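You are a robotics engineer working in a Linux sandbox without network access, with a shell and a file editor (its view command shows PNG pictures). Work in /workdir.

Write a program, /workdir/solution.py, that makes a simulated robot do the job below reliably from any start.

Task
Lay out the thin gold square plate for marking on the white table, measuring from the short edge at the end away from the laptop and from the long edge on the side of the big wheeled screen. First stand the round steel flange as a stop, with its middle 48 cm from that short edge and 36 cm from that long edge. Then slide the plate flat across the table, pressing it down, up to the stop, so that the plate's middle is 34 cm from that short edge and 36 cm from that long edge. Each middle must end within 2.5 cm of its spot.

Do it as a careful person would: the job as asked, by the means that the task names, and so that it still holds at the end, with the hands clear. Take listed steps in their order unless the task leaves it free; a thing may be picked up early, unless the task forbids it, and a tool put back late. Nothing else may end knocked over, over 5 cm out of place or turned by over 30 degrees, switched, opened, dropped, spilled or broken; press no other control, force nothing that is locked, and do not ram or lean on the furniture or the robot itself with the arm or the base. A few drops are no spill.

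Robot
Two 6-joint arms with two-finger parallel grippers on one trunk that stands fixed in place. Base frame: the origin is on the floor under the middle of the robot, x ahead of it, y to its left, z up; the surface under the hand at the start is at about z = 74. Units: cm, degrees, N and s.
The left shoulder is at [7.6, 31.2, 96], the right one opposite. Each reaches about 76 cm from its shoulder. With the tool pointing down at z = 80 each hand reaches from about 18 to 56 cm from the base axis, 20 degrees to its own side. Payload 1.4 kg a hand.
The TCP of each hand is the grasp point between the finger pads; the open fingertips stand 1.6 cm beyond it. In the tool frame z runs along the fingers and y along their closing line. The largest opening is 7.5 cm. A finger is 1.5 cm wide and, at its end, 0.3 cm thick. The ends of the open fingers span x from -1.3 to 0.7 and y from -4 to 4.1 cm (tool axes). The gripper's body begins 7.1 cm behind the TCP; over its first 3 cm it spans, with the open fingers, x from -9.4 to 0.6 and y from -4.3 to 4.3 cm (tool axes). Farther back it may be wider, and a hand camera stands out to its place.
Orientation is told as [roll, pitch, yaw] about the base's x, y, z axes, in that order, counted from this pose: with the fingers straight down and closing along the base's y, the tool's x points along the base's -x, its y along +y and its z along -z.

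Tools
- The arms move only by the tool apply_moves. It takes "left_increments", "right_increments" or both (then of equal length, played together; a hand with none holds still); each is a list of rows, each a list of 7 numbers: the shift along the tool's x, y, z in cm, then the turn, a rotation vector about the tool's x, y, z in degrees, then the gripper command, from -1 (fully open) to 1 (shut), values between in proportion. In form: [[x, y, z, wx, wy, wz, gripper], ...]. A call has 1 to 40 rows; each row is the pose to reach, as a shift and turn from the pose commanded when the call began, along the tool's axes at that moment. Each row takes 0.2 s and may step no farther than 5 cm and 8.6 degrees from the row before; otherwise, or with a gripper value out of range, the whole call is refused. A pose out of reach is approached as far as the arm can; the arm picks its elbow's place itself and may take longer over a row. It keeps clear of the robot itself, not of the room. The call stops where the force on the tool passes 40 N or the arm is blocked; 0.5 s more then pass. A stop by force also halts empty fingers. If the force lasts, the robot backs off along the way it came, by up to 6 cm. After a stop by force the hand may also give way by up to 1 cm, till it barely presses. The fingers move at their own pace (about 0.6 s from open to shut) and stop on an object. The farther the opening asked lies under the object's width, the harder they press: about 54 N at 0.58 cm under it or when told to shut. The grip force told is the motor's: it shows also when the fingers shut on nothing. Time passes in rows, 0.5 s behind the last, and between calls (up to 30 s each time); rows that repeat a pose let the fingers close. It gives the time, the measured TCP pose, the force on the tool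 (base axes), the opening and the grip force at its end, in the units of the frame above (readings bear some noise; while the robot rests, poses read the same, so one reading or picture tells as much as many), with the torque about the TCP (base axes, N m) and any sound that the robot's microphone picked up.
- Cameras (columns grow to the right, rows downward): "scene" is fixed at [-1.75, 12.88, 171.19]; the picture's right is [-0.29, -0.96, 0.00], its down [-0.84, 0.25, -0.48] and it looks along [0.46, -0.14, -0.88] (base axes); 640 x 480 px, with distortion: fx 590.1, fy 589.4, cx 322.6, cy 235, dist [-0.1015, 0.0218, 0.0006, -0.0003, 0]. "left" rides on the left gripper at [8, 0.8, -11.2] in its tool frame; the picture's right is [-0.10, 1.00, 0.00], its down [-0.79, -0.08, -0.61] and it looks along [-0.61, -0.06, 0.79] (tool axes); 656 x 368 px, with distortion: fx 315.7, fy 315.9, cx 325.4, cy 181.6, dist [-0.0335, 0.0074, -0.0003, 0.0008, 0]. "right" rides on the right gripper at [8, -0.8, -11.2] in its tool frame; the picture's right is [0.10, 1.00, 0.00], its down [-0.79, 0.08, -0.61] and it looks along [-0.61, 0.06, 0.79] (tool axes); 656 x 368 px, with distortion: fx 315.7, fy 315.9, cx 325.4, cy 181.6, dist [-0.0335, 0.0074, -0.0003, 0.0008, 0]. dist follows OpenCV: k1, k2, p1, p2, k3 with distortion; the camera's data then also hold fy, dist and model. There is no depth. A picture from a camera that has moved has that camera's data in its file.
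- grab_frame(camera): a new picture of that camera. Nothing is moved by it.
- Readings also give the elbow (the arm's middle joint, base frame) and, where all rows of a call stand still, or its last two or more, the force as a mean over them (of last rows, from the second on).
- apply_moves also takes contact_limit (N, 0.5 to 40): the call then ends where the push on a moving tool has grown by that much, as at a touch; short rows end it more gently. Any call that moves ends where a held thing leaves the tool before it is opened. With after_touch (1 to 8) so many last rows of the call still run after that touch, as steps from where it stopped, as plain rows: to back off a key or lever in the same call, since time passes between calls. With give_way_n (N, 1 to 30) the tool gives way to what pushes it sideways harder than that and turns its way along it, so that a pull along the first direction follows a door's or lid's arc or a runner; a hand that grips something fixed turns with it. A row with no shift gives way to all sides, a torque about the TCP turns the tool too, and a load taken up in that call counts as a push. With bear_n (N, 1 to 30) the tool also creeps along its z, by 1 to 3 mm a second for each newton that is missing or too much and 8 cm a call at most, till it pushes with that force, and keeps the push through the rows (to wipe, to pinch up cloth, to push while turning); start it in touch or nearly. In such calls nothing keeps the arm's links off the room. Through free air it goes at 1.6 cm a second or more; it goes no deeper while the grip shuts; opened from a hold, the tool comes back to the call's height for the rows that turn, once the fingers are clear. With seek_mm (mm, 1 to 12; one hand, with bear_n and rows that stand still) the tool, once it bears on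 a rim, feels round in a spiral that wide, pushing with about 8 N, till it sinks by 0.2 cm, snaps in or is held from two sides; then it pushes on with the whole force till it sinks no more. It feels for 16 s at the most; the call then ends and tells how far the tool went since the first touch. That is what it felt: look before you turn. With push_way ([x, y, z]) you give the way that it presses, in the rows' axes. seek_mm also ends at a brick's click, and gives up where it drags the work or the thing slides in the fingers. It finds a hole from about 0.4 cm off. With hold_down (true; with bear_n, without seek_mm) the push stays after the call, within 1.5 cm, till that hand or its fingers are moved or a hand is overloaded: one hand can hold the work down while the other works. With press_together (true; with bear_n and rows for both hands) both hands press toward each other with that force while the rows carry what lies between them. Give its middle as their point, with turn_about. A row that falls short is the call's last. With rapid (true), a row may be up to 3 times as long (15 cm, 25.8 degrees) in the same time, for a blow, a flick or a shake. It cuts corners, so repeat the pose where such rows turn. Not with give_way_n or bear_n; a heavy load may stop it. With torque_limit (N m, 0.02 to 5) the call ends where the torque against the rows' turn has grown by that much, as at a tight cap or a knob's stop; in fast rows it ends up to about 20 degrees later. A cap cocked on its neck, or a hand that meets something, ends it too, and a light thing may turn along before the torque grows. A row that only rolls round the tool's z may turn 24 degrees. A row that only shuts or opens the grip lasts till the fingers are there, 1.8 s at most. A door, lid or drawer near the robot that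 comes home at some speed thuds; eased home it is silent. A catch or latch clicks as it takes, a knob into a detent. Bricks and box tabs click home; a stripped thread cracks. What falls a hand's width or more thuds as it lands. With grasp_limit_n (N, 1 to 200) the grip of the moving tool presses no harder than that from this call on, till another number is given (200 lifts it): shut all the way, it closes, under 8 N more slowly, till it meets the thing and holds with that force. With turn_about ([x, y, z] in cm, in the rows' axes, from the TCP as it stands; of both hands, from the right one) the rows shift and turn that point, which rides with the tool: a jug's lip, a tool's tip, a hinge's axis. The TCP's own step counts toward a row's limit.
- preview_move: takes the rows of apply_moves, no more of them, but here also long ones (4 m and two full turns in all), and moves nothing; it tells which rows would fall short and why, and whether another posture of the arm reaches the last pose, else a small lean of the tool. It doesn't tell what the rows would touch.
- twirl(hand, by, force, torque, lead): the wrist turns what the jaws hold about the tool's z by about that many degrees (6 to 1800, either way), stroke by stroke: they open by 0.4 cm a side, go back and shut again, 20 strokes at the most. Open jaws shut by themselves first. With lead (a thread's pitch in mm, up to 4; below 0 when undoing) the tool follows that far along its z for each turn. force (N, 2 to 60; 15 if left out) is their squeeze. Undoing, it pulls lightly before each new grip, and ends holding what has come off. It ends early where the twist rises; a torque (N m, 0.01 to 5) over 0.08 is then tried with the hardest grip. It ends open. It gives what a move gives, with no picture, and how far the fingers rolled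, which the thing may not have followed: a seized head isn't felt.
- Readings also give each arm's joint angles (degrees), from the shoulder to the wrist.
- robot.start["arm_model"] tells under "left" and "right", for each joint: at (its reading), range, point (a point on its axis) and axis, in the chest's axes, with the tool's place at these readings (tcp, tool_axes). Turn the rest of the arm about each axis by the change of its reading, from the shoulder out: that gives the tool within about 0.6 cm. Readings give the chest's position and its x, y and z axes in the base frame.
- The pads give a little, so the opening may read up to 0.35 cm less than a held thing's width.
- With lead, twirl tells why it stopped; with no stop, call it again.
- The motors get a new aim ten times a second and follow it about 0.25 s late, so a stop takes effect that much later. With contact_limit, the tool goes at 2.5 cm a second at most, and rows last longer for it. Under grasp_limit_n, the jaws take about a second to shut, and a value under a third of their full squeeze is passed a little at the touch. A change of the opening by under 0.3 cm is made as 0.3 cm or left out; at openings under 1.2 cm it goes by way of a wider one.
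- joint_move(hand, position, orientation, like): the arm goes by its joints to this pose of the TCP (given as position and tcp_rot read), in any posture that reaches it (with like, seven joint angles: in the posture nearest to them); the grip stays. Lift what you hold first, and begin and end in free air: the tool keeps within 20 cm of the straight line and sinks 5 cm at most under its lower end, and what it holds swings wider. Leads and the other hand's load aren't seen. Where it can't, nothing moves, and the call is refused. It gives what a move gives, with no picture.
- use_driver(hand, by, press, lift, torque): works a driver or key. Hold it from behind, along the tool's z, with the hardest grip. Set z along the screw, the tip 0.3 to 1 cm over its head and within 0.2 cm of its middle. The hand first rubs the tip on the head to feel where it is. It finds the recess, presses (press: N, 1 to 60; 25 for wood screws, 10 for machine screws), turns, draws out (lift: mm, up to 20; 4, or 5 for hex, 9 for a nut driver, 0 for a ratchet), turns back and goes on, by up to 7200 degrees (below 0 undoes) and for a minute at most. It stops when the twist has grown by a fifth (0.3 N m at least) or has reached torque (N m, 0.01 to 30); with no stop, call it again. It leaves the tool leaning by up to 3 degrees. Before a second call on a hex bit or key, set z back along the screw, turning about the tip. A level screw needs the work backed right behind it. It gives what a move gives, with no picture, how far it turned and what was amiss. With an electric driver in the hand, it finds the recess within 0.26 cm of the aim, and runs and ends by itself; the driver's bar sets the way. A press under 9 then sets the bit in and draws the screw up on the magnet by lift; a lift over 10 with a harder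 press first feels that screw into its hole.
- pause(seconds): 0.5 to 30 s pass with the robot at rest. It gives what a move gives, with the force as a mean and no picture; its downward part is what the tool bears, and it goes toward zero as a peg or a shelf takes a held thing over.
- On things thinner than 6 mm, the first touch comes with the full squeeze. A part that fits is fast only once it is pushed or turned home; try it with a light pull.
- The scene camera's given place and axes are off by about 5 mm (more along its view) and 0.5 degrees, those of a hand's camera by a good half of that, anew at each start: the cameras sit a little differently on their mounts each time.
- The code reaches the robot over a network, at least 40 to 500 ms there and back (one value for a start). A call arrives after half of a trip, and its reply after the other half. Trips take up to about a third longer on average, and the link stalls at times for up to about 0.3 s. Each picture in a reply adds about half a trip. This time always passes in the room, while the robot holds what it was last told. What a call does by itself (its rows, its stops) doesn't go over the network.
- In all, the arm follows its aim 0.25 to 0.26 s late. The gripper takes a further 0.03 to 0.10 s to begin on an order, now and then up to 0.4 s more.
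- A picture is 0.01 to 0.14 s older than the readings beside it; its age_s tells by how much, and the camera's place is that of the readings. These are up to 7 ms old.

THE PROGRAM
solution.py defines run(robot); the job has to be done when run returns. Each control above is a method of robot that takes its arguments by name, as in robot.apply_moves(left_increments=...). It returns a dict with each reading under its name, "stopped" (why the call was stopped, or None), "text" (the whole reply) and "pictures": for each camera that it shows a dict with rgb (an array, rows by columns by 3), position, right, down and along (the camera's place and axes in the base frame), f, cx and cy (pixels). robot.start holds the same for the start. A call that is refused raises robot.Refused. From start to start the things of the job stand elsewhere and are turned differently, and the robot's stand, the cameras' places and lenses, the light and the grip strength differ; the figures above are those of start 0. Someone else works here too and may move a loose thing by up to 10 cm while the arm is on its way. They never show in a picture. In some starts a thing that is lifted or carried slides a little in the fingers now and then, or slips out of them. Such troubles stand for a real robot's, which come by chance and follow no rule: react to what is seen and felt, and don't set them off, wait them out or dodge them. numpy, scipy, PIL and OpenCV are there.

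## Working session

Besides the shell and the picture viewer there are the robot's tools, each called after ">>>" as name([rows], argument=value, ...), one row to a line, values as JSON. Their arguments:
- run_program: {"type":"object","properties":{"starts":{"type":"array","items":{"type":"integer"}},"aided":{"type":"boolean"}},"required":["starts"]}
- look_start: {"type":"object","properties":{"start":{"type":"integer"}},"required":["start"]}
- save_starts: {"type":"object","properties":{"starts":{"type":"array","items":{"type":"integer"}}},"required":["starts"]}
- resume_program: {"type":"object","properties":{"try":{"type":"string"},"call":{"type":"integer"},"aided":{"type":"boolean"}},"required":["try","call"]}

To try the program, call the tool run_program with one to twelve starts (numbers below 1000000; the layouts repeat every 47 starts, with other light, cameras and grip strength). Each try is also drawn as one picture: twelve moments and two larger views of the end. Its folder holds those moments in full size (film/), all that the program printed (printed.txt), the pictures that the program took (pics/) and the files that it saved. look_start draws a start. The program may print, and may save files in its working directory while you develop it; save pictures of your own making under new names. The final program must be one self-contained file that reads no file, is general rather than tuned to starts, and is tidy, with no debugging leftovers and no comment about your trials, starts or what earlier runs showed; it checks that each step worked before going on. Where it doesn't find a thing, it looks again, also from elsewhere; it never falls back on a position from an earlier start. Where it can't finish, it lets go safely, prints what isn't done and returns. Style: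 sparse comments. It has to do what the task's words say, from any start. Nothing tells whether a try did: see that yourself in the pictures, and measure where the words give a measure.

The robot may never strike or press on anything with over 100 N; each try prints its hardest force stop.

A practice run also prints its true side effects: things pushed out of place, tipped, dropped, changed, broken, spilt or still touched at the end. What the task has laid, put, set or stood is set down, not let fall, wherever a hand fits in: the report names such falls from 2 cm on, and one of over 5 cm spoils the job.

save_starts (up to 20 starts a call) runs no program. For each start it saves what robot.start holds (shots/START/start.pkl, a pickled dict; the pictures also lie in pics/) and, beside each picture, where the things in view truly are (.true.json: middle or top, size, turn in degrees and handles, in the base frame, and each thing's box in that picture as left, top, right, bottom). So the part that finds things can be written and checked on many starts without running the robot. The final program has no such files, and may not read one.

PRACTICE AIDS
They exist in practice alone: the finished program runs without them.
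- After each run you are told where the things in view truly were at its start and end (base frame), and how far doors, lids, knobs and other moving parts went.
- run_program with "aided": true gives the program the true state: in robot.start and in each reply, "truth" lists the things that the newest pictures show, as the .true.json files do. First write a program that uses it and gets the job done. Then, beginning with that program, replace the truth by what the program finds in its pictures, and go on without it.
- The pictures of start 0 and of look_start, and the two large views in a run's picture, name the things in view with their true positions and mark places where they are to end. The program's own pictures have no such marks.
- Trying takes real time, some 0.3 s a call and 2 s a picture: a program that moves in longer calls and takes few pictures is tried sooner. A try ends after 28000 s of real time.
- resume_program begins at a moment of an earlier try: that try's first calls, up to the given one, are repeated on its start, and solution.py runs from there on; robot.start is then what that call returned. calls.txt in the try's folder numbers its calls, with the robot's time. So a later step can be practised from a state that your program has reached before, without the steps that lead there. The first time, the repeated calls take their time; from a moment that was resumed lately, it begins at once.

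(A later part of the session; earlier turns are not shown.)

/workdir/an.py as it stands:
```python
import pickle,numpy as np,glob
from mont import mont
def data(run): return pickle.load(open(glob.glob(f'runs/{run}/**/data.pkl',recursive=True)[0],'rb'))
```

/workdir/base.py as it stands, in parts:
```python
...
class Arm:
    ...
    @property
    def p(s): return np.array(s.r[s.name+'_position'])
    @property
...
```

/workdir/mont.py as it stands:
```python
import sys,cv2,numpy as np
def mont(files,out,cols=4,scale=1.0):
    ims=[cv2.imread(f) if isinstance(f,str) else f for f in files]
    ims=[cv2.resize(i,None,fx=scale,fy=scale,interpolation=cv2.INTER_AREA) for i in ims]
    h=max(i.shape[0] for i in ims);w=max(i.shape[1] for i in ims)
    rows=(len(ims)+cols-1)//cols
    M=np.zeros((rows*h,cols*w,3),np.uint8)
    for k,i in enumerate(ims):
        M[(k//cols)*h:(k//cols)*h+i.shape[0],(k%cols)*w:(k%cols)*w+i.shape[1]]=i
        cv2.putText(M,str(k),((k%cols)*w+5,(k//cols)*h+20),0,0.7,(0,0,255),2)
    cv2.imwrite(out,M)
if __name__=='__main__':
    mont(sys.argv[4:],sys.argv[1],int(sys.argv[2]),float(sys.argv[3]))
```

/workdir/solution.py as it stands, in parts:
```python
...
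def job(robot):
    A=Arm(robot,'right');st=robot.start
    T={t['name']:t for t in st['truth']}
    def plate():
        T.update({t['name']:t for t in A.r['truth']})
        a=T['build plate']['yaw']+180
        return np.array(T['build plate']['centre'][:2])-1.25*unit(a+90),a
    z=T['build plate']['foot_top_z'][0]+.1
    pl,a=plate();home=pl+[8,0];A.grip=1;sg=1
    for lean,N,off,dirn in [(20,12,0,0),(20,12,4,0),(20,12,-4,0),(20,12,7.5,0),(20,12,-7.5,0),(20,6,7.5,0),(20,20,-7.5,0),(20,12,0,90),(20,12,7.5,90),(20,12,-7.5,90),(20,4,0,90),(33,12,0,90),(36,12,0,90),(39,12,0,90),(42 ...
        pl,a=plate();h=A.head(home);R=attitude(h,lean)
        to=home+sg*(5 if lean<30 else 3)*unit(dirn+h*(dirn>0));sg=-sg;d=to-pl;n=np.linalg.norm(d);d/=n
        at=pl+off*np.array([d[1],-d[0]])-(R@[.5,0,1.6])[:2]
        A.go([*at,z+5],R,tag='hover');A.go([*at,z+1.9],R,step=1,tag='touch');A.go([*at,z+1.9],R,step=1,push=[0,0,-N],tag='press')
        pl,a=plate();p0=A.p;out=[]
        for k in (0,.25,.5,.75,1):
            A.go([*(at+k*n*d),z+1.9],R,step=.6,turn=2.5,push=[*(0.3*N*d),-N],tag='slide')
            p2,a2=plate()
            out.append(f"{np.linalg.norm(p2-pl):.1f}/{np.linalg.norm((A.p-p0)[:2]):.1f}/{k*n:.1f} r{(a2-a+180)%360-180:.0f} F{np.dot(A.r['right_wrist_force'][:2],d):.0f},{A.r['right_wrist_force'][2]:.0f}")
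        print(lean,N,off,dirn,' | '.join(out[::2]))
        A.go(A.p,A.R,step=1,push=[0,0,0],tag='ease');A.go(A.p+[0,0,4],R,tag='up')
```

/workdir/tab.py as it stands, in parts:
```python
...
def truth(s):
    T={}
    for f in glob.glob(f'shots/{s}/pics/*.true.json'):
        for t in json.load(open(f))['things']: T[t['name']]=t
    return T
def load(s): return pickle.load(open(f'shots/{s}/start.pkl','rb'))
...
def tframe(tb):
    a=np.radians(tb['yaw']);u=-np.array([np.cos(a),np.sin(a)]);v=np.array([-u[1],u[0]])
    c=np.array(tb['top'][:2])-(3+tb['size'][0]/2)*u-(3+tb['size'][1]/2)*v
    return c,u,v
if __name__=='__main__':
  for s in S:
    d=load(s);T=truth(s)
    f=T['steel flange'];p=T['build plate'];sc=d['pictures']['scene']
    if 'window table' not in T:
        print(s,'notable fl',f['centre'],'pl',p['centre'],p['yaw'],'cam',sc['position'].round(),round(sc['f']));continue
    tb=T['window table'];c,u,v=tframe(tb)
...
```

View /workdir/v/m1.png

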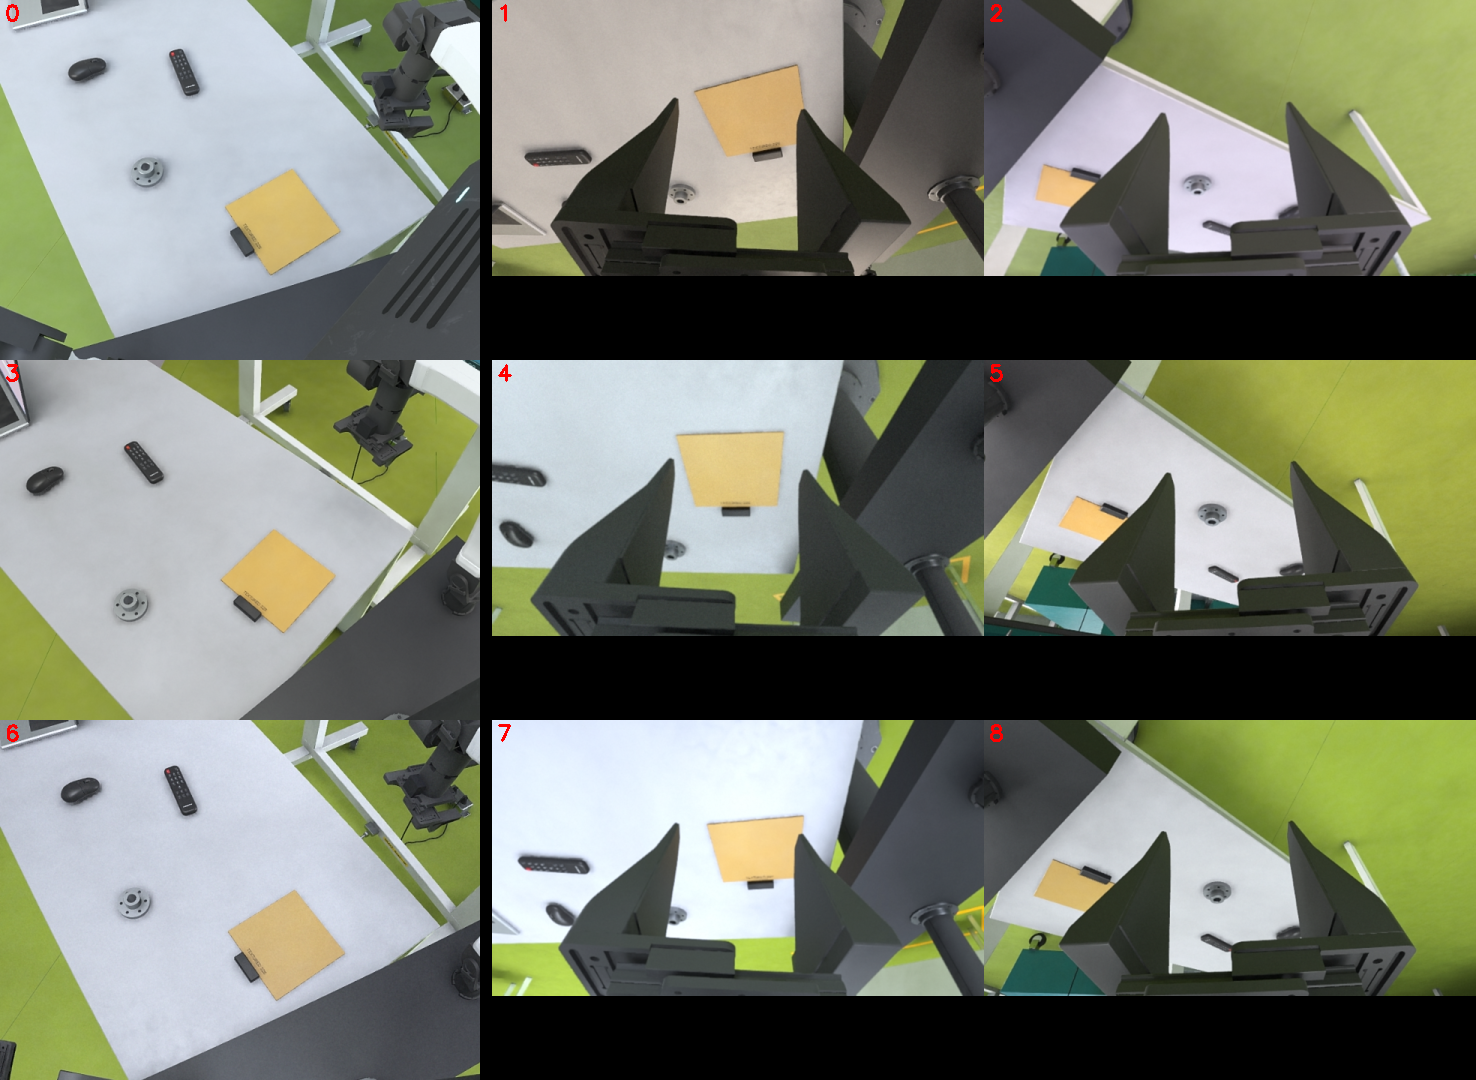

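```bash
cd /workdir; cat > p1_head.py <<'E'
"""Stand the flange on its spot as a stop, then slide the plate up to it under two fingertips."""
from itertools import product

import cv2
import numpy as np
from scipy.ndimage import map_coordinates
from scipy.optimize import least_squares
from scipy.spatial.transform import Rotation

# Centimetres, radians and newtons. Spots are (from the short edge, from the long edge).
FLANGE_SPOT = np.array([48.0, 36.0])
PLATE_SPOT = np.array([34.0, 36.0])
TOLERANCE = 2.5

TABLE_LENGTH, TABLE_WIDTH, TABLE_THICK = 156.0, 80.0, 2.5
PLATE_HALF, PLATE_THICK, TAB_DEPTH, TAB_HEIGHT = 10.0, 0.35, 2.5, 1.6
DISC_RADIUS, DISC_HEIGHT, HUB_WIDTH, HUB_HEIGHT, BOLT_RADIUS = 4.0, 1.2, 4.0, 3.4, 3.0

DEG = np.pi / 180
UP = np.array([0.0, 0.0, 1.0])


class Failure(Exception):
    pass


def unit(angle):
    return np.array([np.cos(angle), np.sin(angle)])


def spin(angle):
    return np.array([unit(angle), unit(angle + np.pi / 2)]).T


def bearing(vector):
    return np.arctan2(vector[1], vector[0])


def wrap(angle, period=2 * np.pi):
    return (angle + period / 2) % period - period / 2


def norm(vector):
    return float(np.linalg.norm(vector))


def rotation(vector):
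    return cv2.Rodrigues(np.array(vector, float))[0]


def rotvec(matrix):
    return Rotation.from_matrix(matrix).as_rotvec()


def to_world(frame, points):
    return frame[:2] + np.asarray(points) @ spin(frame[2]).T


def to_frame(frame, points):
    return (np.asarray(points) - frame[:2]) @ spin(frame[2])


def at_height(points, z):
    points = np.asarray(points, float)
    return np.concatenate([points, np.broadcast_to(z, points.shape[:-1])[..., None]], -1)


E
cat > p2_vision.py <<'E'
# ---------------------------------------------------------------- seeing

OTHER, WHITE, GOLD, FLOOR, DARK = range(5)


def sample(image, pixels, order=1):
    return map_coordinates(image, pixels.T[::-1], order=order, mode="nearest")


def blur(image, sigma):
    return cv2.GaussianBlur(image, (0, 0), sigma)


def opened(mask, size):
    kernel = cv2.getStructuringElement(cv2.MORPH_ELLIPSE, (size, size))
    return cv2.morphologyEx(mask.astype(np.uint8), cv2.MORPH_OPEN, kernel) > 0


class Mount:
    """The shift and the turn about a pivot by which a camera's given pose is off."""

    def __init__(self, pivot, shift, turn):
        self.pivot = np.array(pivot, float)
        self.spread = np.array([shift] * 3 + [turn] * 3)
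        self.error = np.zeros(6)
        self.free = True


class View:
    def __init__(self, picture, mount):
        self.mount = mount
        self.origin = np.array(picture["position"], float)
        self.axes = np.array([picture[key] for key in ("right", "down", "along")], float)
        self.focal = np.array([picture["f"], picture.get("fy", picture["f"])])
        self.centre = np.array([picture["cx"], picture["cy"]])
        self.dist = np.array(picture.get("dist", np.zeros(5)), float)
        self.marks = None
        self._classify(np.asarray(picture["rgb"], np.float32))

    def _classify(self, rgb):
        smooth = blur(rgb, 1.0)
        top = smooth.max(2)
        pale = (smooth.min(2) > 0.7 * top) & (top > 0.55 * np.percentile(top, 90))
        white = np.median(smooth[pale], 0) if pale.sum() > 200 else np.full(3, top.max() + 1)
        self.grey = (rgb / white).mean(2).astype(np.float32)
        smooth = (smooth / white).astype(np.float32)
        red, green, blue = smooth.transpose(2, 0, 1)
        top = np.maximum(smooth.max(2), 0.01)
        hue = (red - green) / np.maximum(top - blue, 0.01)
        coloured = (green - blue > 0.17 * top) & (red > blue) & (top > 0.3)
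        greenish = hue[coloured & (hue < 0.05)]
        split = np.clip(np.median(greenish) + 0.15, -0.03, 0.15) if greenish.size > 2000 else 0.03
        self.kind = np.full(top.shape, OTHER, np.uint8)
        self.kind[top < 0.55] = DARK
        self.kind[(smooth.min(2) > 0.84 * top) & (top > 0.62)] = WHITE
        self.kind[opened(coloured & (hue <= split), 3)] = FLOOR
        self.kind[opened(coloured & (hue > split) & (top > 0.55), 5)] = GOLD
        self._trace(np.ascontiguousarray(blue))

    def _trace(self, blue):
        """Collect the edge points that have a wide white area on their bright side."""
        gx, gy = (cv2.Sobel(blue, cv2.CV_32F, *order) for order in ((1, 0), (0, 1)))
        slope = np.hypot(gx, gy)
        ridge = cv2.Canny((gx * 1000).astype(np.int16), (gy * 1000).astype(np.int16),
                          180, 300, L2gradient=True) > 0
        self.top = opened((self.kind == WHITE) & ~ridge, 19)
        rows, cols = np.nonzero(ridge[4:-4, 4:-4])
        rows, cols = rows + 4, cols + 4
        pixels = np.c_[cols, rows].astype(float)
        normals = np.c_[gx[rows, cols], gy[rows, cols]] / slope[rows, cols, None]
        before, peak, after = (sample(slope, pixels + k * normals) for k in (-1, 0, 1))
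        shift = (after - before) / np.maximum(2 * (2 * peak - before - after), 1e-6)
        pixels += np.clip(shift, -1, 1)[:, None] * normals
        beyond = sample(self.kind, pixels - 3.5 * normals, 0)
        keep = sample(self.kind, pixels + 3.5 * normals, 0) == WHITE
        keep &= (beyond == GOLD) | sample(self.top, pixels + 4.5 * normals, 0)
        self.edges, self.normals, self.beyond = self.rays(pixels[keep]), normals[keep], beyond[keep]

    def pose(self, error=None):
        error = self.mount.error if error is None else error
        turn = rotation(error[3:])
        origin = self.mount.pivot + turn @ (self.origin - self.mount.pivot) + error[:3]
        return origin, self.axes @ turn.T

    def _distort(self, flat):
        k1, k2, p1, p2, k3 = self.dist
        x, y = flat[..., 0], flat[..., 1]
        r = x * x + y * y
        gain = 1 + r * (k1 + r * (k2 + r * k3))
        return np.stack([x * gain + 2 * p1 * x * y + p2 * (r + 2 * x * x),
                         y * gain + 2 * p2 * x * y + p1 * (r + 2 * y * y)], -1)

    def rays(self, pixels):
        seen = (pixels - self.centre) / self.focal
        flat = seen.copy()
        for _ in range(8):
            flat += seen - self._distort(flat)
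        return at_height(flat, 1.0)

    def land(self, rays, z, error=None):
        origin, axes = self.pose(error)
        way = rays @ axes
        return origin[:2] + way[:, :2] * ((z - origin[2]) / np.minimum(way[:, 2:], -1e-3))

    def project(self, points):
        origin, axes = self.pose()
        local = (points - origin) @ axes.T
        flat = np.clip(local[..., :2] / np.maximum(local[..., 2:], 1e-3), -2, 2)
        pixels = self._distort(flat) * self.focal + self.centre
        inside = ((pixels >= 0) & (pixels <= np.array(self.kind.shape[::-1]) - 1)).all(-1)
        return pixels, inside & (local[..., 2] > 1)

    def read(self, image, points, smooth=False):
        """The image's values at a 2-D array of points in space; 0 outside the picture."""
        pixels, inside = self.project(points)
        mode = cv2.INTER_LINEAR if smooth else cv2.INTER_NEAREST
        return cv2.remap(image, pixels.astype(np.float32), None, mode,
                         borderMode=cv2.BORDER_REPLICATE) * inside


def grid(low, high, step):
    return np.stack(np.meshgrid(np.arange(low[0], high[0], step),
                                np.arange(low[1], high[1], step), indexing="ij"), -1)


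def guess_plate(view, z):
    """The square that most of the gold outline agrees with, and how much of it is seen."""
    gold = view.beyond == GOLD
    rays = view.edges[gold]
    points = view.land(rays, z + PLATE_THICK / 2)
    along = at_height(view.normals[gold] @ spin(np.pi / 2), 0.0)
    tangents = view.land(rays + along / view.focal[0], z + PLATE_THICK / 2) - points
    near = np.linalg.norm(points - [45, 0], axis=1) < 55
    if near.sum() < 40:
        return None, 0.0
    points, tangents = points[near], tangents[near]
    lengths = np.minimum(np.linalg.norm(tangents, axis=1), 0.4)
    outward = bearing(tangents.T) - np.pi / 2
    best, most = None, 0.0
    for i, j in np.random.default_rng(0).integers(len(points), size=(400, 2)):
        if abs(np.cos(outward[i] - outward[j])) > 0.3:
            continue
        yaw = outward[i] + wrap(outward[j] - outward[i], np.pi / 2) / 2
        sides = np.round((outward - yaw) / (np.pi / 2)).astype(int)
        normals = unit(yaw + sides * np.pi / 2).T
        offsets = (points * normals).sum(1) - PLATE_HALF
        pose = np.r_[offsets[i] * normals[i] + offsets[j] * normals[j], yaw]
        fits = np.exp(-((offsets - normals @ pose[:2]) / 1.2) ** 2) * lengths
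        fits *= np.abs(to_frame(pose, points)).max(1) < PLATE_HALF + 2
        if fits.sum() > most and min(fits[sides % 2 == k].sum() for k in (0, 1)) > 3:
            best, most = pose, fits.sum()
    return best, most


def dark_spots(image, valid, sigma, count):
    depth = blur(image, 2 * sigma) - blur(image, sigma)
    size = 2 * int(2 * sigma) + 1
    peaks = np.argwhere((depth == cv2.dilate(depth, np.ones((size, size)))) & (depth > 0.02) & valid)
    ring = peaks[:, None, ::-1] + 2.6 * sigma * unit(np.arange(12) * np.pi / 6).T
    soft = blur(image, 0.4 * sigma)
    around = np.sort(sample(soft, ring.reshape(-1, 2)).reshape(-1, 12), 1)[:, 1]
    contrast = around - soft[tuple(peaks.T)]
    order = np.argsort(-contrast)[:count]
    peaks = peaks[order[contrast[order] > 0.06]].astype(float)
    for step in np.eye(2):
        before, peak, after = (sample(depth, (peaks + k * step)[:, ::-1]) for k in (-1, 0, 1))
        shift = (after - before) / np.maximum(2 * (2 * peak - before - after), 1e-6)
        peaks += np.clip(shift, -1, 1)[:, None] * step
    return peaks


def guess_flange(view, z, near=None, radius=16.0):
    """Find the bore inside its ring of bolt holes, and note these marks in the view."""
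    step = 0.125
    low, high = (np.array([8, -45]), np.array([85, 62])) if near is None else (near - radius, near + radius)
    flat = view.read(view.grey, at_height(grid(low, high, step), z + DISC_HEIGHT), smooth=True)
    valid = cv2.erode((flat > 0).astype(np.uint8), np.ones((7, 7))) > 0
    flat = np.log(flat + 0.15)
    holes, bores = (
        view.rays(view.project(at_height(low + step * dark_spots(flat, valid, size / step, count),
                                         z + DISC_HEIGHT))[0])
        for size, count in ((0.25, 80), (0.58, 12)))
    if len(holes) < 4 or len(bores) == 0:
        return None
    errors = view.mount.error[None]
    if view.mount.free and view.mount.spread[3] > DEG:
        errors = np.r_[errors, np.random.default_rng(0).normal(size=(400, 6)) * view.mount.spread]
    best, most = None, 3.0
    for error in errors:
        centres = view.land(bores, z + HUB_HEIGHT, error)
        offsets = (view.land(holes, z + DISC_HEIGHT, error)[None] - centres[:, None]) @ [1, 1j]
        votes = np.exp(-((np.abs(offsets) - BOLT_RADIUS) / 0.45) ** 2 + 6j * np.angle(offsets))
        k = np.argmax(np.abs(votes.sum(1)))
        total = votes[k].sum()
        agree = (votes[k] * np.conj(total)).real > 0.4 * abs(total)
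        if abs(total) > most and agree.sum() >= 4:
            most, best = abs(total), centres[k]
            phase = np.angle(total) / 6
            angles = np.angle(offsets[k, agree])
            view.marks = np.r_[bores[k:k + 1], holes[agree]]
            view.bolt_angles = angles - wrap(angles - phase, np.pi / 3)
    return best


class World:
    """Table, plate and flange, fitted to the pictures together with the cameras' errors.

    The table's frame has its origin in the corner measured from and its x axis toward the
    laptop. The plate's frame has its origin in the square's middle and its y axis toward the tab.
    """

    def __init__(self):
        self.state = np.zeros(9)
        self.table, self.plate, self.flange = self.state[:3], self.state[4:7], self.state[7:]
        self.state[3] = 74.0

    @property
    def z(self):
        return self.state[3]

    def _outline(self, origin):
        """The table's four edges and the plate's, each with the white top on its left."""
        table = to_world(self.table, np.array([[0, 1], [0, 0], [1, 0], [1, 1]]) * [TABLE_LENGTH, TABLE_WIDTH])
        plate = to_world(self.plate, np.array([[1, 1], [1, -1], [-1, -1], [-1, 1]]) * PLATE_HALF)
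        starts = np.r_[table, plate]
        spans = starts[[1, 2, 3, 0, 5, 6, 7, 4]] - starts
        way = origin[:2] - starts
        inset = (spans[:, 0] * way[:, 1] - spans[:, 1] * way[:, 0]) / np.linalg.norm(spans, axis=1)
        heights = self.z + np.repeat([-TABLE_THICK, PLATE_THICK], 4) * (inset < 0)
        return at_height(starts, heights), at_height(spans, 0.0), inset

    def _lines(self, view):
        origin, axes = view.pose()
        starts, spans, _ = self._outline(origin)
        lines = np.cross(starts - origin, spans) @ axes.T
        return lines / np.linalg.norm(lines[:, :2], axis=1, keepdims=True)

    def match(self, view, gate, sides):
        """For each of these outline edges, the view's edge points that lie within the gate."""
        origin, _ = view.pose()
        starts, spans, inset = self._outline(origin)
        lines = self._lines(view)
        found = {}
        for k in sides:
            if k < 4 and inset[k] < -0.3 * (origin[2] - self.z):
                continue
            if k >= 4:
                keep = view.beyond == GOLD
            else:
                keep = view.beyond == FLOOR if gate > 3 else view.beyond != GOLD
            keep = keep & (np.abs(view.edges @ lines[k]) * view.focal[0] < gate)
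            keep &= view.normals @ lines[k, :2] > np.cos(min(10 + gate / 2, 25) * DEG)
            points = view.land(view.edges, starts[k, 2])
            share = (points - starts[k, :2]) @ spans[k, :2] / (spans[k] @ spans[k])
            keep &= np.abs(share - 0.5) < 0.48 + gate / 100
            keep &= np.linalg.norm(points - origin[:2], axis=1) < 110
            if keep.sum() >= 10:
                found[k] = view.edges[keep]
        return found

    def _mark_misses(self, view):
        origin, axes = view.pose()
        seen = view.land(view.marks[1:], self.z + DISC_HEIGHT) @ [1, 1j]
        ring = np.exp(1j * view.bolt_angles)
        phase = np.angle(np.sum((seen - seen.mean()) * np.conj(ring)))
        holes = at_height(self.flange + BOLT_RADIUS * unit(view.bolt_angles + phase).T, self.z + DISC_HEIGHT)
        local = (np.r_[[at_height(self.flange, self.z + HUB_HEIGHT)], holes] - origin) @ axes.T
        misses = (local[:, :2] / local[:, 2:] - view.marks[:, :2]) * view.focal[0]
        misses[0] *= 0.5
        return 1.5 * misses.ravel()

    def fit(self, views, spread, sides=range(8), gates=(1.0, 0.35, 0.12, 0.0)):
        """Adjust the state, each entry as far as its spread suggests, and the free mounts."""
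        spread = np.array(spread, float)
        free = spread > 0
        prior = self.state[free]
        mounts = list({id(v.mount): v.mount for v in views if v.mount.free}.values())
        scale = np.concatenate([spread[free]] + [m.spread for m in mounts])

        def misses(x, matches):
            values = x * scale
            self.state[free] = prior + values[:len(prior)]
            for mount, error in zip(mounts, values[len(prior):].reshape(-1, 6)):
                mount.error = error
            parts = [x]
            for view, soft, rays, which in matches:
                miss = (self._lines(view)[which] * rays).sum(1) * view.focal[0]
                if view.marks is not None:
                    miss = np.r_[miss, self._mark_misses(view)]
                parts.append(np.sign(miss) * np.sqrt(np.log1p((miss / soft) ** 2)) * min(soft, 2.0))
            return np.concatenate(parts)

        x = np.concatenate([np.zeros(len(prior))] + [m.error for m in mounts]) / scale
        for share in gates:
            matches = []
            for view in views:
                gate = max(2.5, share * (60 if view.mount.spread[3] > DEG else 14))
                rays, which = [np.zeros((0, 3))], []
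                for k, points in self.match(view, gate, sides).items():
                    rays.append(points[::max(4, len(points) // 25)])
                    which += [k] * len(rays[-1])
                matches.append((view, max(1.0, gate / 4), np.concatenate(rays), np.array(which, int)))
            x = least_squares(misses, x, args=(matches,), method="lm", ftol=1e-4, max_nfev=40 * len(x)).x
            misses(x, matches)

    def seen(self, views):
        """How many centimetres of each outline edge are in view, in the view that shows most."""
        lengths = np.zeros(8)
        for view in views:
            starts, spans, _ = self._outline(view.pose()[0])
            for k, rays in self.match(view, 2.0, range(8)).items():
                along = view.land(rays, starts[k, 2]) @ spans[k, :2] / norm(spans[k])
                lengths[k] = max(lengths[k], len(np.unique(np.round(along))))
        return lengths

    def sees_plate(self, views):
        lengths = self.seen(views)
        return min(lengths[4] + lengths[6], lengths[5] + lengths[7]) >= 6

    def place_plate(self, views):
        """Take the plate's rough pose from the first view that shows enough of it."""
        for view in views:
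            pose, outline = guess_plate(view, self.z)
            if outline > 20:
                self.plate[:] = [*pose[:2], self.plate[2] + wrap(pose[2] - self.plate[2], np.pi / 2)]
                return True
        return False

    def place_flange(self, views, near=None, radius=16.0):
        found = [(view, guess_flange(view, self.z, near, radius)) for view in views]
        found = [(view, centre) for view, centre in found if centre is not None]
        for view, centre in found[1:]:
            if norm(centre - found[0][1]) > 8:
                view.marks = None
        if found:
            self.flange[:] = found[0][1]
        return bool(found)

    def place_tab(self, views):
        patch = grid([-2, PLATE_HALF + 0.8], [2.1, PLATE_HALF + 1.9], 0.5)
        scores = np.zeros(4)
        for view, k in product(views, range(4)):
            frame = self.plate + [0, 0, k * np.pi / 2]
            middle, left, right = (
                view.read(view.kind, at_height(to_world(frame, patch + shift), self.z + height))
                for shift, height in (([0, 0], TAB_HEIGHT), ([-7.5, 0.5], 0), ([7.5, 0.5], 0)))
            flanks = (np.mean(left == WHITE) + np.mean(right == WHITE)) / 2
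            scores[k] += np.mean(middle == DARK) * (0.1 + flanks ** 2) - np.mean(middle == WHITE)
        self.plate[2] = wrap(self.plate[2] + np.argmax(scores) * np.pi / 2)

    def place_table(self, views):
        """Lay the top's rectangle over as much white and as little floor as it can cover."""
        middle, half = np.array([50.0, 0.0]), 180
        cells = at_height(grid(middle - half, middle + half + 0.5, 1.0), self.z)
        evidence = np.zeros(cells.shape[:2], np.float32)
        for view in views:
            way = cells - view.pose()[0]
            steep = np.linalg.norm(way[..., :2], axis=-1) < -1.5 * way[..., 2]
            weights = view.top.astype(np.float32) - 6 * opened(view.kind == FLOOR, 5).astype(np.float32)
            evidence += view.read(weights, cells) * steep
        length, width, most = int(TABLE_LENGTH), int(TABLE_WIDTH), -np.inf
        for yaw in np.arange(0, 180, 0.5) * DEG:
            turn = spin(yaw)[::-1, ::-1]
            turned = cv2.warpAffine(evidence, np.c_[turn, half - turn @ [half, half]], evidence.shape,
                                    flags=cv2.INTER_LINEAR | cv2.WARP_INVERSE_MAP)
            cover = cv2.boxFilter(turned, -1, (width, length), anchor=(0, 0), normalize=False,
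                                  borderType=cv2.BORDER_CONSTANT)
            if cover.max() > most:
                most = cover.max()
                corner = np.array(np.unravel_index(cover.argmax(), cover.shape)) - half - 0.5
                self.table[:] = [*(middle + spin(yaw) @ corner), yaw]
        # The laptop's end is the one out of reach; looking toward it, the screen is on the right.
        other = np.r_[to_world(self.table, [TABLE_LENGTH, TABLE_WIDTH]), self.table[2] - np.pi]
        if norm(to_world(other, PLATE_SPOT)) < norm(to_world(self.table, PLATE_SPOT)):
            self.table[:] = other

    def survey(self, views):
        """Measure the table and the plate afresh; tell whether the views were enough for it."""
        self.state[3] = 74.0
        for view in views:
            view.mount.error, view.marks = np.zeros(6), None
        if not self.place_plate(views):
            return False
        self.fit(views, [0, 0, 0, 0, 3, 3, 0.2, 0, 0], sides=range(4, 8))
        self.place_table(views)
        self.place_flange(views)
        self.fit(views, [3, 3, 0.1, 0.8, 3, 3, 0.2, 5, 5], sides=(0, 1, 3, 4, 5, 6, 7),
                 gates=(0.7, 0.3, 0.12, 0.0, 0.0))
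        self.place_tab(views)
        lengths = self.seen(views)
        return lengths[0] >= 12 and max(lengths[1], lengths[3]) >= 20 and self.sees_plate(views)


E
cat > tv.py <<'E'
import sys,time
exec(open('p1_head.py').read()+open('p2_vision.py').read())
from tab import load,truth,tframe,S
from mont import mont
np.set_printoptions(suppress=True,linewidth=200,precision=2)
def mk(r,k,scene=None):
    p=r['pictures'][k]
    v=View(p,(scene or Mount(p['position'],0.6,0.5*DEG)) if k=='scene' else Mount(r[k+'_position'],0.7,3*DEG));v.rgb=p['rgb'];return v
def draw(w,v):
    im=v.rgb[...,::-1].copy()
    px=lambda r:(v._distort(r[:,:2])*v.focal+v.centre).round().astype(int)
    st,sp,_=w._outline(v.pose()[0])
    for a,b in zip(st,sp):
        p,ok=v.project(a+np.linspace(0,1,60)[:,None]*b)
        for q in p[ok].round().astype(int): cv2.circle(im,tuple(map(int,q)),1,(255,0,0),-1)
    for k,r in w.match(v,2,range(8)).items():
        p=px(r);im[p[:,1],p[:,0]]=(0,0,255)
    if v.marks is not None:
        for q in px(v.marks): cv2.circle(im,tuple(map(int,q)),2,(0,255,0),-1)
    return im
def report(w,T):
    f=np.array(T['steel flange']['centre'][:2]);a=(T['build plate']['yaw']+180)*DEG;pl=np.array(T['build plate']['centre'][:2])-1.25*unit(a+np.pi/2)
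    z=T['steel flange']['foot_top_z'][0]+.05
    out=dict(absF=w.flange-f,dz=round(w.z-z,1),yaw=round(wrap(w.plate[2]-a)/DEG))
    if 'window table' in T:
        c,u,v=tframe(T['window table']);tf=np.r_[c,bearing(u)]
        out.update(relF=to_frame(w.table,w.flange)-to_frame(tf,f),relP=to_frame(w.table,w.plate[:2])-to_frame(tf,pl))
    return out
if __name__=='__main__':
    ss=[int(a) for a in sys.argv[1:]] or S;ims=[];E=[];H=[];A=[]
    for s in ss:
        d=load(s);T=truth(s);t=time.time()
        V=[mk(d,k) for k in('scene','right','left')];w=World();ok=w.survey(V);o=report(w,T)
        bad=not ok or abs(o['yaw'])>3 or norm(o['absF'])>1.5 or ('relF' in o and max(norm(o['relF']),norm(o['relP']))>.8) or V[0].marks is None
        if bad or len(ss)<10: print(s,ok,*[f'{k} {np.round(x,1)}' for k,x in o.items()],w.seen(V).astype(int),[0 if v.marks is None else len(v.marks) for v in V],round(time.time()-t,1))
        if ok and 'relF' in o: E.append(np.r_[o['relF'],o['relP'],o['absF'],o['dz']]);H.append(V[1].mount.error/[1,1,1,DEG,DEG,DEG])
        ims+=[draw(w,v) for v in V]
    print(len(E),'median',np.median(E,0),'mad',1.48*np.median(np.abs(E-np.median(E,0)),0));print('hand',np.mean(H,0),np.std(H,0))
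    if len(ss)<10: mont(ims,'v/m1.png',3,.8)
E
python3 tv.py
```

```text
0 False absF [1.  0.9] dz 0.1 yaw 0 relF [-0.5  0.2] relP [-0.5  0.1] [0 0 0 0 0 0 0 0] [6, 0, 0] 1.0
1 False absF [0.1 0.6] dz 0.3 yaw 0 relF [-4.3  0.9] relP [-4.3 -0.4] [0 0 0 0 0 0 0 0] [7, 6, 6] 1.3
2 False absF [0.1 0.3] dz 0.8 yaw 0 relF [26.   0.4] relP [26.2  0.6] [0 0 0 0 0 0 0 0] [7, 5, 0] 1.0
3 False absF [-0.1  0.2] dz 0.1 yaw -1 relF [ 7.6 -7.3] relP [ 4.6 -2.9] [7 4 0 0 0 0 0 0] [6, 6, 0] 1.3
4 False absF [-0.3  0.4] dz 0.2 yaw 0 relF [-1.4  1.1] relP [-1.   0.8] [0 0 0 0 0 0 0 0] [7, 6, 7] 1.3
5 False absF [-0.5  0.6] dz 0.4 yaw 0 [0 0 0 0 0 0 0 0] [6, 6, 6] 1.3
6 False absF [-0.4 -0. ] dz -0.0 yaw 0 [0 0 0 0 0 0 0 0] [5, 6, 0] 1.2
7 False absF [ 0.7 -0.1] dz 0.2 yaw 0 relF [-1.1  0.6] relP [-0.6 -1.3] [0 0 0 0 0 0 0 0] [7, 6, 6] 1.1
8 False absF [-0.7  0.4] dz 0.4 yaw 0 relF [-0.3  0.9] relP [-0.1  0.5] [0 0 0 0 0 0 0 0] [7, 7, 6] 1.2
9 False absF [0.2 0.2] dz 0.0 yaw 0 [0 0 0 0 0 0 0 0] [7, 6, 6] 1.2
10 False absF [1.1 0.2] dz -0.4 yaw -1 relF [-1.  -0.3] relP [-0.5 -2.1] [0 0 0 0 0 0 0 0] [7, 5, 0] 0.9
11 False absF [-0.3  0.3] dz 0.5 yaw -1 relF [-1.8  0.4] relP [-1.3 -0. ] [0 0 0 0 0 0 0 0] [7, 7, 7] 1.2
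12 False absF [-0.2  0.5] dz 0.8 yaw 0 relF [1.  0.4] relP [0.3 0.9] [0 0 0 0 0 0 0 0] [7, 6, 7] 1.2
13 False absF [-0.2  0.2] dz 0.4 yaw 1 relF [-3.2  0. ] relP [-2.  -1.2] [0 0 0 0 0 0 0 0] [7, 7, 0] 1.0
14 False absF [-0.1 -0.7] dz -0.1 yaw 0 relF [-0.3 -0.3] relP [-0.2 -0.7] [0 0 0 0 0 0 0 0] [7, 7, 0] 1.0
15 False absF [-0.7  0.5] dz -0.1 yaw 0 relF [0.5 0.6] relP [-0.1  0.8] [0 0 0 0 0 0 0 0] [7, 0, 0] 0.9
16 False absF [-0.3  0.1] dz 0.1 yaw 0 relF [0.3 0.9] relP [-0.2  1.3] [0 0 0 0 0 0 0 0] [7, 6, 6] 1.1
17 False absF [-0.2  0. ] dz -0.3 yaw 0 relF [-1.3 -0.1] relP [-0.3 -0.4] [0 0 0 0 0 0 0 0] [7, 7, 6] 1.2
18 False absF [ 0.6 -0.3] dz 0.5 yaw 1 relF [-2.5 -2.2] relP [-1.3 -3.5] [0 0 0 0 0 0 0 0] [7, 0, 0] 1.0
19 False absF [-0.9  1.3] dz -0.0 yaw 0 relF [-0.5 -0.7] relP [-0.1  0.2] [0 0 0 0 0 0 0 0] [6, 6, 7] 1.3
20 False absF [0.4 0.4] dz -0.4 yaw 1 relF [-0.6 -0.1] relP [-0.5  0.7] [0 0 0 0 0 0 0 0] [7, 7, 7] 1.3
21 False absF [0.2 0.1] dz 0.5 yaw 0 relF [ 6.7 -4.4] relP [ 3.4 -0.9] [8 0 0 0 0 0 0 0] [7, 7, 0] 1.2
22 False absF [-0.6 -1.9] dz -0.1 yaw -6 relF [-0.9  0.3] relP [ -1.5 -11.3] [0 0 0 0 0 0 0 8] [7, 5, 0] 1.6
23 False absF [-1.3  0.2] dz -0.6 yaw 0 relF [-1.3  0.1] relP [-0.7 -0.4] [0 0 0 0 0 0 0 0] [0, 0, 7] 1.1
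24 False absF [0.1 0.1] dz -0.2 yaw 0 relF [ 1.3 -0.8] relP [ 0.5 -0.7] [3 0 0 0 0 0 0 0] [7, 7, 6] 1.2
25 False absF [ 1.3 -0.3] dz -0.2 yaw 1 relF [0.6 0.4] relP [-0.1  0. ] [0 0 0 0 0 0 0 0] [7, 7, 6] 1.4
26 False absF [-0.9  1. ] dz -0.1 yaw 0 relF [-2.3  1.9] relP [-0.7 -0.9] [0 0 0 0 0 0 0 0] [0, 5, 6] 1.4
27 False absF [0.  0.6] dz -0.5 yaw 0 relF [-0.1  0.6] relP [-0.4  1.3] [0 0 0 0 0 0 0 0] [7, 7, 0] 1.2
28 False absF [-0.8  0.7] dz -0.5 yaw 0 relF [-0.3  0.6] relP [-0.7  0.4] [0 0 0 0 0 0 0 0] [7, 6, 6] 1.4
29 False absF [-0.5  0.2] dz 0.0 yaw 0 relF [-1.4  0.6] relP [-1.   0.3] [0 0 0 0 0 0 0 0] [7, 6, 5] 1.3
30 False absF [ 1.1 -0.2] dz -0.8 yaw 1 relF [-0.6  0.2] relP [-0.5 -0.2] [0 0 0 0 0 0 0 0] [7, 0, 0] 1.0
31 False absF [0.3 0.4] dz 0.7 yaw 0 relF [-2.7 -0.6] relP [-2.2 -0.7] [0 0 0 0 0 0 0 0] [7, 0, 0] 1.0
32 False absF [-0.8  1.2] dz 0.9 yaw -1 relF [-0.9 -0.6] relP [-0.3  0.3] [0 0 0 0 0 0 0 0] [7, 5, 0] 1.2
33 False absF [0.6 0. ] dz -0.0 yaw 1 relF [-1.1  0.6] relP [-0.8  0.1] [0 0 0 0 0 0 0 0] [5, 6, 7] 1.3
34 False absF [0.3 0.5] dz 0.4 yaw 0 relF [-4.3 -0.9] relP [-5.2 -0.2] [0 0 0 0 0 0 0 0] [7, 6, 6] 1.2
35 False absF [0. 0.] dz 0.5 yaw 1 relF [-1.1  0.6] relP [-1.3 -0.7] [0 0 0 0 0 0 0 0] [7, 6, 6] 1.1
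36 False absF [0.4 0.1] dz -1.0 yaw 0 relF [0.3 0.5] relP [0.1 0.6] [0 0 0 0 0 0 0 0] [7, 0, 0] 0.8
37 False absF [ 0.5 -0.1] dz 0.3 yaw 1 relF [-0.7  0.8] relP [-0.5 -0.3] [0 0 0 0 0 0 0 0] [7, 6, 6] 1.1
38 False absF [-0.3 -0.1] dz 0.5 yaw 0 relF [-1.7  0. ] relP [-1.1 -0. ] [0 0 0 0 0 0 0 0] [7, 6, 0] 0.9
39 False absF [-0.7  0.3] dz 0.6 yaw 0 relF [-0.3  0.4] relP [-0.3  0.6] [0 0 0 0 0 0 0 0] [7, 0, 0] 0.9
40 False absF [ 0.3 -0.6] dz -0.4 yaw 0 relF [0.9 0. ] relP [-0.4  0.1] [0 0 0 0 0 0 0 0] [0, 6, 6] 0.9
41 False absF [-0.1  1. ] dz -0.2 yaw 0 relF [-1.6 -0.2] relP [-1.1 -0.5] [0 0 0 0 0 0 0 0] [7, 6, 6] 1.3
42 False absF [-0.5  0. ] dz 0.6 yaw 0 relF [ 5.1 -3.4] relP [ 2.3 -1.6] [8 0 0 0 0 0 0 0] [7, 6, 0] 1.1
43 False absF [-0.1  0. ] dz -0.1 yaw 0 relF [0.5 1.1] relP [-0.5  0.7] [0 0 0 0 0 0 0 0] [7, 7, 7] 1.2
44 False absF [-0.1  0.1] dz -0.1 yaw 0 [0 0 0 0 0 0 0 0] [7, 0, 5] 1.1
45 False absF [-0.2 -0.1] dz -0.2 yaw 2 relF [-0.5  0.8] relP [-0.7  0.1] [0 4 0 0 0 0 0 0] [7, 6, 6] 1.2
46 False absF [ 0.4 -0.3] dz -0.4 yaw -1 relF [-0.7 -0.3] relP [-0.2  0.3] [0 0 0 0 0 0 0 0] [6, 6, 5] 1.3
47 False absF [0.2 0.5] dz -0.5 yaw 1 relF [-0.5 -0.1] relP [-0.3 -0.1] [0 0 0 0 0 0 0 0] [7, 6, 7] 1.2
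48 False absF [-0.3  1.1] dz 0.5 yaw 0 [0 0 0 0 0 0 0 0] [7, 6, 0] 1.3
49 False absF [-0.2  0.4] dz -0.1 yaw 0 relF [1.  1.1] relP [0.1 2.1] [0 0 0 0 0 0 0 0] [7, 0, 0] 1.2
50 False absF [0.3 0.4] dz -0.2 yaw 0 relF [-0.   0.3] relP [-0.4  0.1] [0 0 0 0 0 0 0 0] [5, 0, 6] 1.2
52 False absF [-0.3  1. ] dz 0.4 yaw 0 [0 0 0 0 0 0 0 0] [7, 7, 6] 1.4
53 False absF [-0.2 -0. ] dz -0.6 yaw -1 relF [0.4 0.2] relP [0.2 0.5] [0 0 0 0 0 0 0 0] [7, 6, 7] 1.3
54 False absF [1.1 0.4] dz -0.2 yaw -2 relF [ 2.3 -0.2] relP [2.2 0.2] [0 0 0 0 0 0 0 0] [7, 6, 0] 0.9
56 False absF [-0.2 -0.1] dz -0.2 yaw -1 relF [-0.7  0.4] relP [-0.8  0. ] [0 0 0 0 0 0 0 0] [7, 6, 0] 1.2
58 False absF [-0.1  0.1] dz 0.2 yaw 1 relF [-4.1 -2.5] relP [-1.8 -4.3] [0 0 0 0 0 0 0 0] [7, 6, 7] 1.2
69 False absF [ 0.7 -0. ] dz 0.9 yaw -3 relF [-1.  -0.9] relP [ -0.3 -10.7] [ 0  0  0  0  0  0  0 17] [7, 0, 0] 1.3
78 False absF [-0.2  0.6] dz -0.4 yaw 0 relF [-0.3  0.2] relP [-0.2 -0.7] [0 0 0 0 0 0 0 0] [7, 0, 7] 1.1
116 False absF [-1.  0.] dz -0.3 yaw 0 relF [0.1 0.1] relP [-0.1 -0.4] [0 0 0 0 0 0 0 0] [7, 0, 0] 1.0
125 False absF [-0.5  0.8] dz 0.3 yaw 0 relF [-0.9  0.3] relP [-1.4  0.1] [0 0 0 0 0 0 0 0] [7, 0, 7] 1.2
0 median nan mad nan
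hand nan nan
numpy/_core/fromnumeric.py:3860: RuntimeWarning: Mean of empty slice.
  return _methods._mean(a, axis=axis, dtype=dtype,
numpy/_core/_methods.py:144: RuntimeWarning: invalid value encountered in scalar divide
  ret = ret.dtype.type(ret / rcount)
numpy/_core/_methods.py:222: RuntimeWarning: Degrees of freedom <= 0 for slice
  ret = _var(a, axis=axis, dtype=dtype, out=out, ddof=ddof,
numpy/_core/_methods.py:180: RuntimeWarning: invalid value encountered in divide
  arrmean = um.true_divide(arrmean, div, out=arrmean,
numpy/_core/_methods.py:214: RuntimeWarning: invalid value encountered in scalar divide
  ret = ret.dtype.type(ret / rcount)
```

```bash
cd /workdir; sed -i 's/lines = np.cross(starts - origin, spans) @ axes.T/lines = np.cross(spans, starts - origin) @ axes.T/' p2_vision.py; python3 tv.py 2>&1 | cut -c1-150 | tail -30
```

```text
2 False absF [ 0.1 -0.8] dz 0.6 yaw 0 relF [26.5  0.3] relP [26.4  0.6] [ 0 45  0 72 20 19 19 12] [7, 5, 0] 1.4
7 False absF [0.5 0.1] dz 0.3 yaw -1 relF [-0.5 -0.3] relP [-0.2 -0.5] [10 61  0 41 20 19 15  8] [7, 6, 6] 1.3
9 False absF [0.2 0.2] dz 0.0 yaw 0 [ 3 75  0 37 20 20 14 12] [7, 5, 6] 1.5
10 True absF [-0.3 -0.3] dz 0.2 yaw 1 relF [ 0.2 -0.4] relP [1.6 0. ] [29 66  0 86 17  9 13 10] [7, 5, 0] 1.8
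13 False absF [-0.2  0.8] dz -0.0 yaw 1 relF [-0.3  0.1] relP [-0.2  0.2] [10 31  0 78 20 20 11 11] [7, 7, 0] 1.3
23 True absF [-0.2  0.5] dz -0.2 yaw 0 relF [ 0. -0.] relP [ 0. -0.] [23 44  0 86 20 20  9 12] [0, 0, 7] 1.3
26 True absF [0.1 0.6] dz -0.3 yaw 0 relF [-0.2 -0. ] relP [-0.2 -0.1] [28 51  0 60 20 19 11 13] [0, 5, 6] 1.4
38 False absF [ 0.  -0.1] dz 0.5 yaw 0 relF [-0.1 -0.1] relP [ 0.2 -0.3] [ 8 51  0 76 21 21 10 11] [7, 6, 0] 1.4
40 False absF [0.1 0.1] dz 0.3 yaw 0 relF [-0.3  0.1] relP [-0.3  0.1] [10 81  0 34 20 13 17 12] [0, 6, 6] 1.4
45 False absF [0.2 0.1] dz 0.0 yaw 0 relF [0.  0.1] relP [-0.1  0.2] [10 41  0 63 20 16 13 11] [7, 6, 6] 1.6
54 False absF [0.5 1. ] dz 0.2 yaw -1 relF [ 2.4 -0.4] relP [ 2.5 -0.6] [ 0 48  0 53 19 19 15 11] [7, 6, 0] 1.0
58 False absF [0.3 0.2] dz -0.2 yaw 0 relF [35.5  0. ] relP [35.5 -0.1] [ 0 40  0 55 20 21 18 11] [7, 6, 7] 1.2
46 median [-0.1   0.03 -0.12 -0.01  0.09  0.26  0.1 ] mad [0.15 0.18 0.11 0.34 0.28 0.33 0.15]
hand [ 0.08 -0.05  0.02 -1.08 -0.41 -0.08] [0.41 0.43 0.35 1.91 2.03 2.29]
```

```bash
cd /workdir; cat > t2.py <<'E'
import tv
from tv import *
for s in [0,1,2,4,8,12,15,17,10,53,29,36,39,22,78]:
    d=load(s);T=truth(s);V=[mk(d,k) for k in('scene','right','left')];w=World();ok=w.survey(V)
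    c,u,v=tframe(T['window table']);tf=np.r_[c,bearing(u)]
    t=to_frame(tf,T['build plate']['centre'][:2]);e=to_frame(w.table,w.plate[:2]);a=w.plate[2]-w.table[2]
    print(s,t,e,round(a/DEG),(t-e)@spin(a))
for name,vals in (('BOLT_RADIUS',(2.9,3.0,3.1)),('DISC_HEIGHT',(1.0,1.2,1.4)),('PLATE_THICK',(.1,.3,.5)),('PLATE_HALF',(9.9,10,10.1))):
    old=getattr(tv,name)
    for val in vals:
        setattr(tv,name,val);m=[];e=[]
        for s in (1,4,5,11,16,17,20,24,28):
            d=load(s);V=[mk(d,k) for k in('scene','right','left')];w=World();w.survey(V)
            for v in V:
                if v.marks is not None: m+=list(w._mark_misses(v))
                for k,r in w.match(v,3,range(4,8)).items(): e+=list(r@w._lines(v)[k]*v.focal[0])
        print(name,val,np.mean(np.abs(m)).round(3),np.mean(np.abs(e)).round(3))
    setattr(tv,name,old)
E
python3 t2.py
```

```text
0 [17.89 35.5 ] [17.45 34.22] 0 [0.44 1.29]
1 [17.87 35.6 ] [17.68 34.17] 0 [0.2  1.43]
2 [17.9  35.14] [44.31 34.45] 0 [-26.41   0.71]
4 [17.96 35.07] [17.74 34.25] 0 [0.21 0.82]
8 [17.85 35.51] [17.75 34.2 ] 0 [0.11 1.31]
12 [17.81 35.31] [17.47 34.37] 0 [0.34 0.94]
15 [17.93 35.05] [17.76 34.32] 0 [0.16 0.73]
17 [17.76 36.04] [17.72 34.45] 0 [0.04 1.59]
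10 [13.65 42.14] [14.23 41.52] -57 [-0.83 -0.15]
53 [14.76 46.95] [15.4  45.64] 43 [0.43 1.39]
29 [19.52 46.03] [19.92 44.43] 29 [0.42 1.59]
36 [16.99 44.79] [15.84 43.99] -53 [0.06 1.4 ]
39 [13.09 45.09] [14.16 46.3 ] 114 [-0.67  1.47]
22 [17.79 35.91] [17.83 34.29] 0 [-0.04  1.62]
78 [17.82 35.82] [17.77 34.27] 0 [0.05 1.55]
BOLT_RADIUS 2.9 0.809 0.195
BOLT_RADIUS 3.0 0.433 0.196
BOLT_RADIUS 3.1 0.772 0.196
DISC_HEIGHT 1.0 0.535 0.208
DISC_HEIGHT 1.2 0.433 0.196
DISC_HEIGHT 1.4 0.58 0.201
PLATE_THICK 0.1 0.585 0.335
PLATE_THICK 0.3 0.442 0.219
PLATE_THICK 0.5 0.472 0.192
PLATE_HALF 9.9 0.581 0.402
PLATE_HALF 10 0.433 0.196
PLATE_HALF 10.1 0.519 0.205
```

```bash
cd /workdir; sed -i 's/10.0, 0.35, 2.5, 1.6/10.0, 0.4, 2.5, 1.6/' p1_head.py; cat > t3.py <<'E'
from tv import *
from an import data
ims=[]
for s in (0,21,10,78,39,2):
    LOG,SNAP,st=data(f'006_start{s}')
    V=[mk(r,k) for tag,k,r,T in SNAP[:3]];w=World();ok=w.survey(V);o=report(w,SNAP[2][3])
    print(s,ok,*[f'{k} {np.round(x,1)}' for k,x in o.items()],w.seen(V).astype(int),[0 if v.marks is None else len(v.marks) for v in V])
    if s==10: ims+=[draw(w,v) for v in V[:2]]
    V[0].mount.free=False
    for tag,k,r,T in SNAP[3:]:
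        if tag in('pre8','pre4','down','after'):
            v=mk(r,k);f=np.array(T['steel flange']['centre'][:2]);t=time.time()
            if not w.place_flange([v],f): print('  ',tag,'none');continue
            w.flange[:]=f+o['absF'];w.fit([v],[0]*7+[.3,.3],sides=(1,3))
            print('  ',tag,len(v.marks),v.mount.error/[1,1,1,DEG,DEG,DEG],np.abs(w._mark_misses(v)).max().round(1),w.seen([v])[[1,3]],round(time.time()-t,1))
            if s==21 and tag=='pre4': ims.append(draw(w,v))
mont(ims,'v/m1.png',3,.8)
E
python3 t3.py
```

```text
Traceback (most recent call last):
  File "/workdir/t3.py", line 6, in <module>
    V=[mk(r,k) for tag,k,r,T in SNAP[:3]];w=World();ok=w.survey(V);o=report(w,SNAP[2][3])
       ~~^^^^^
  File "/workdir/tv.py", line 8, in mk
    v=View(p,(scene or Mount(p['position'],0.6,0.5*DEG)) if k=='scene' else Mount(r[k+'_position'],0.7,3*DEG));v.rgb=p['rgb'];return v
                                                                                  ~^^^^^^^^^^^^^^^
KeyError: 'right_position'
```

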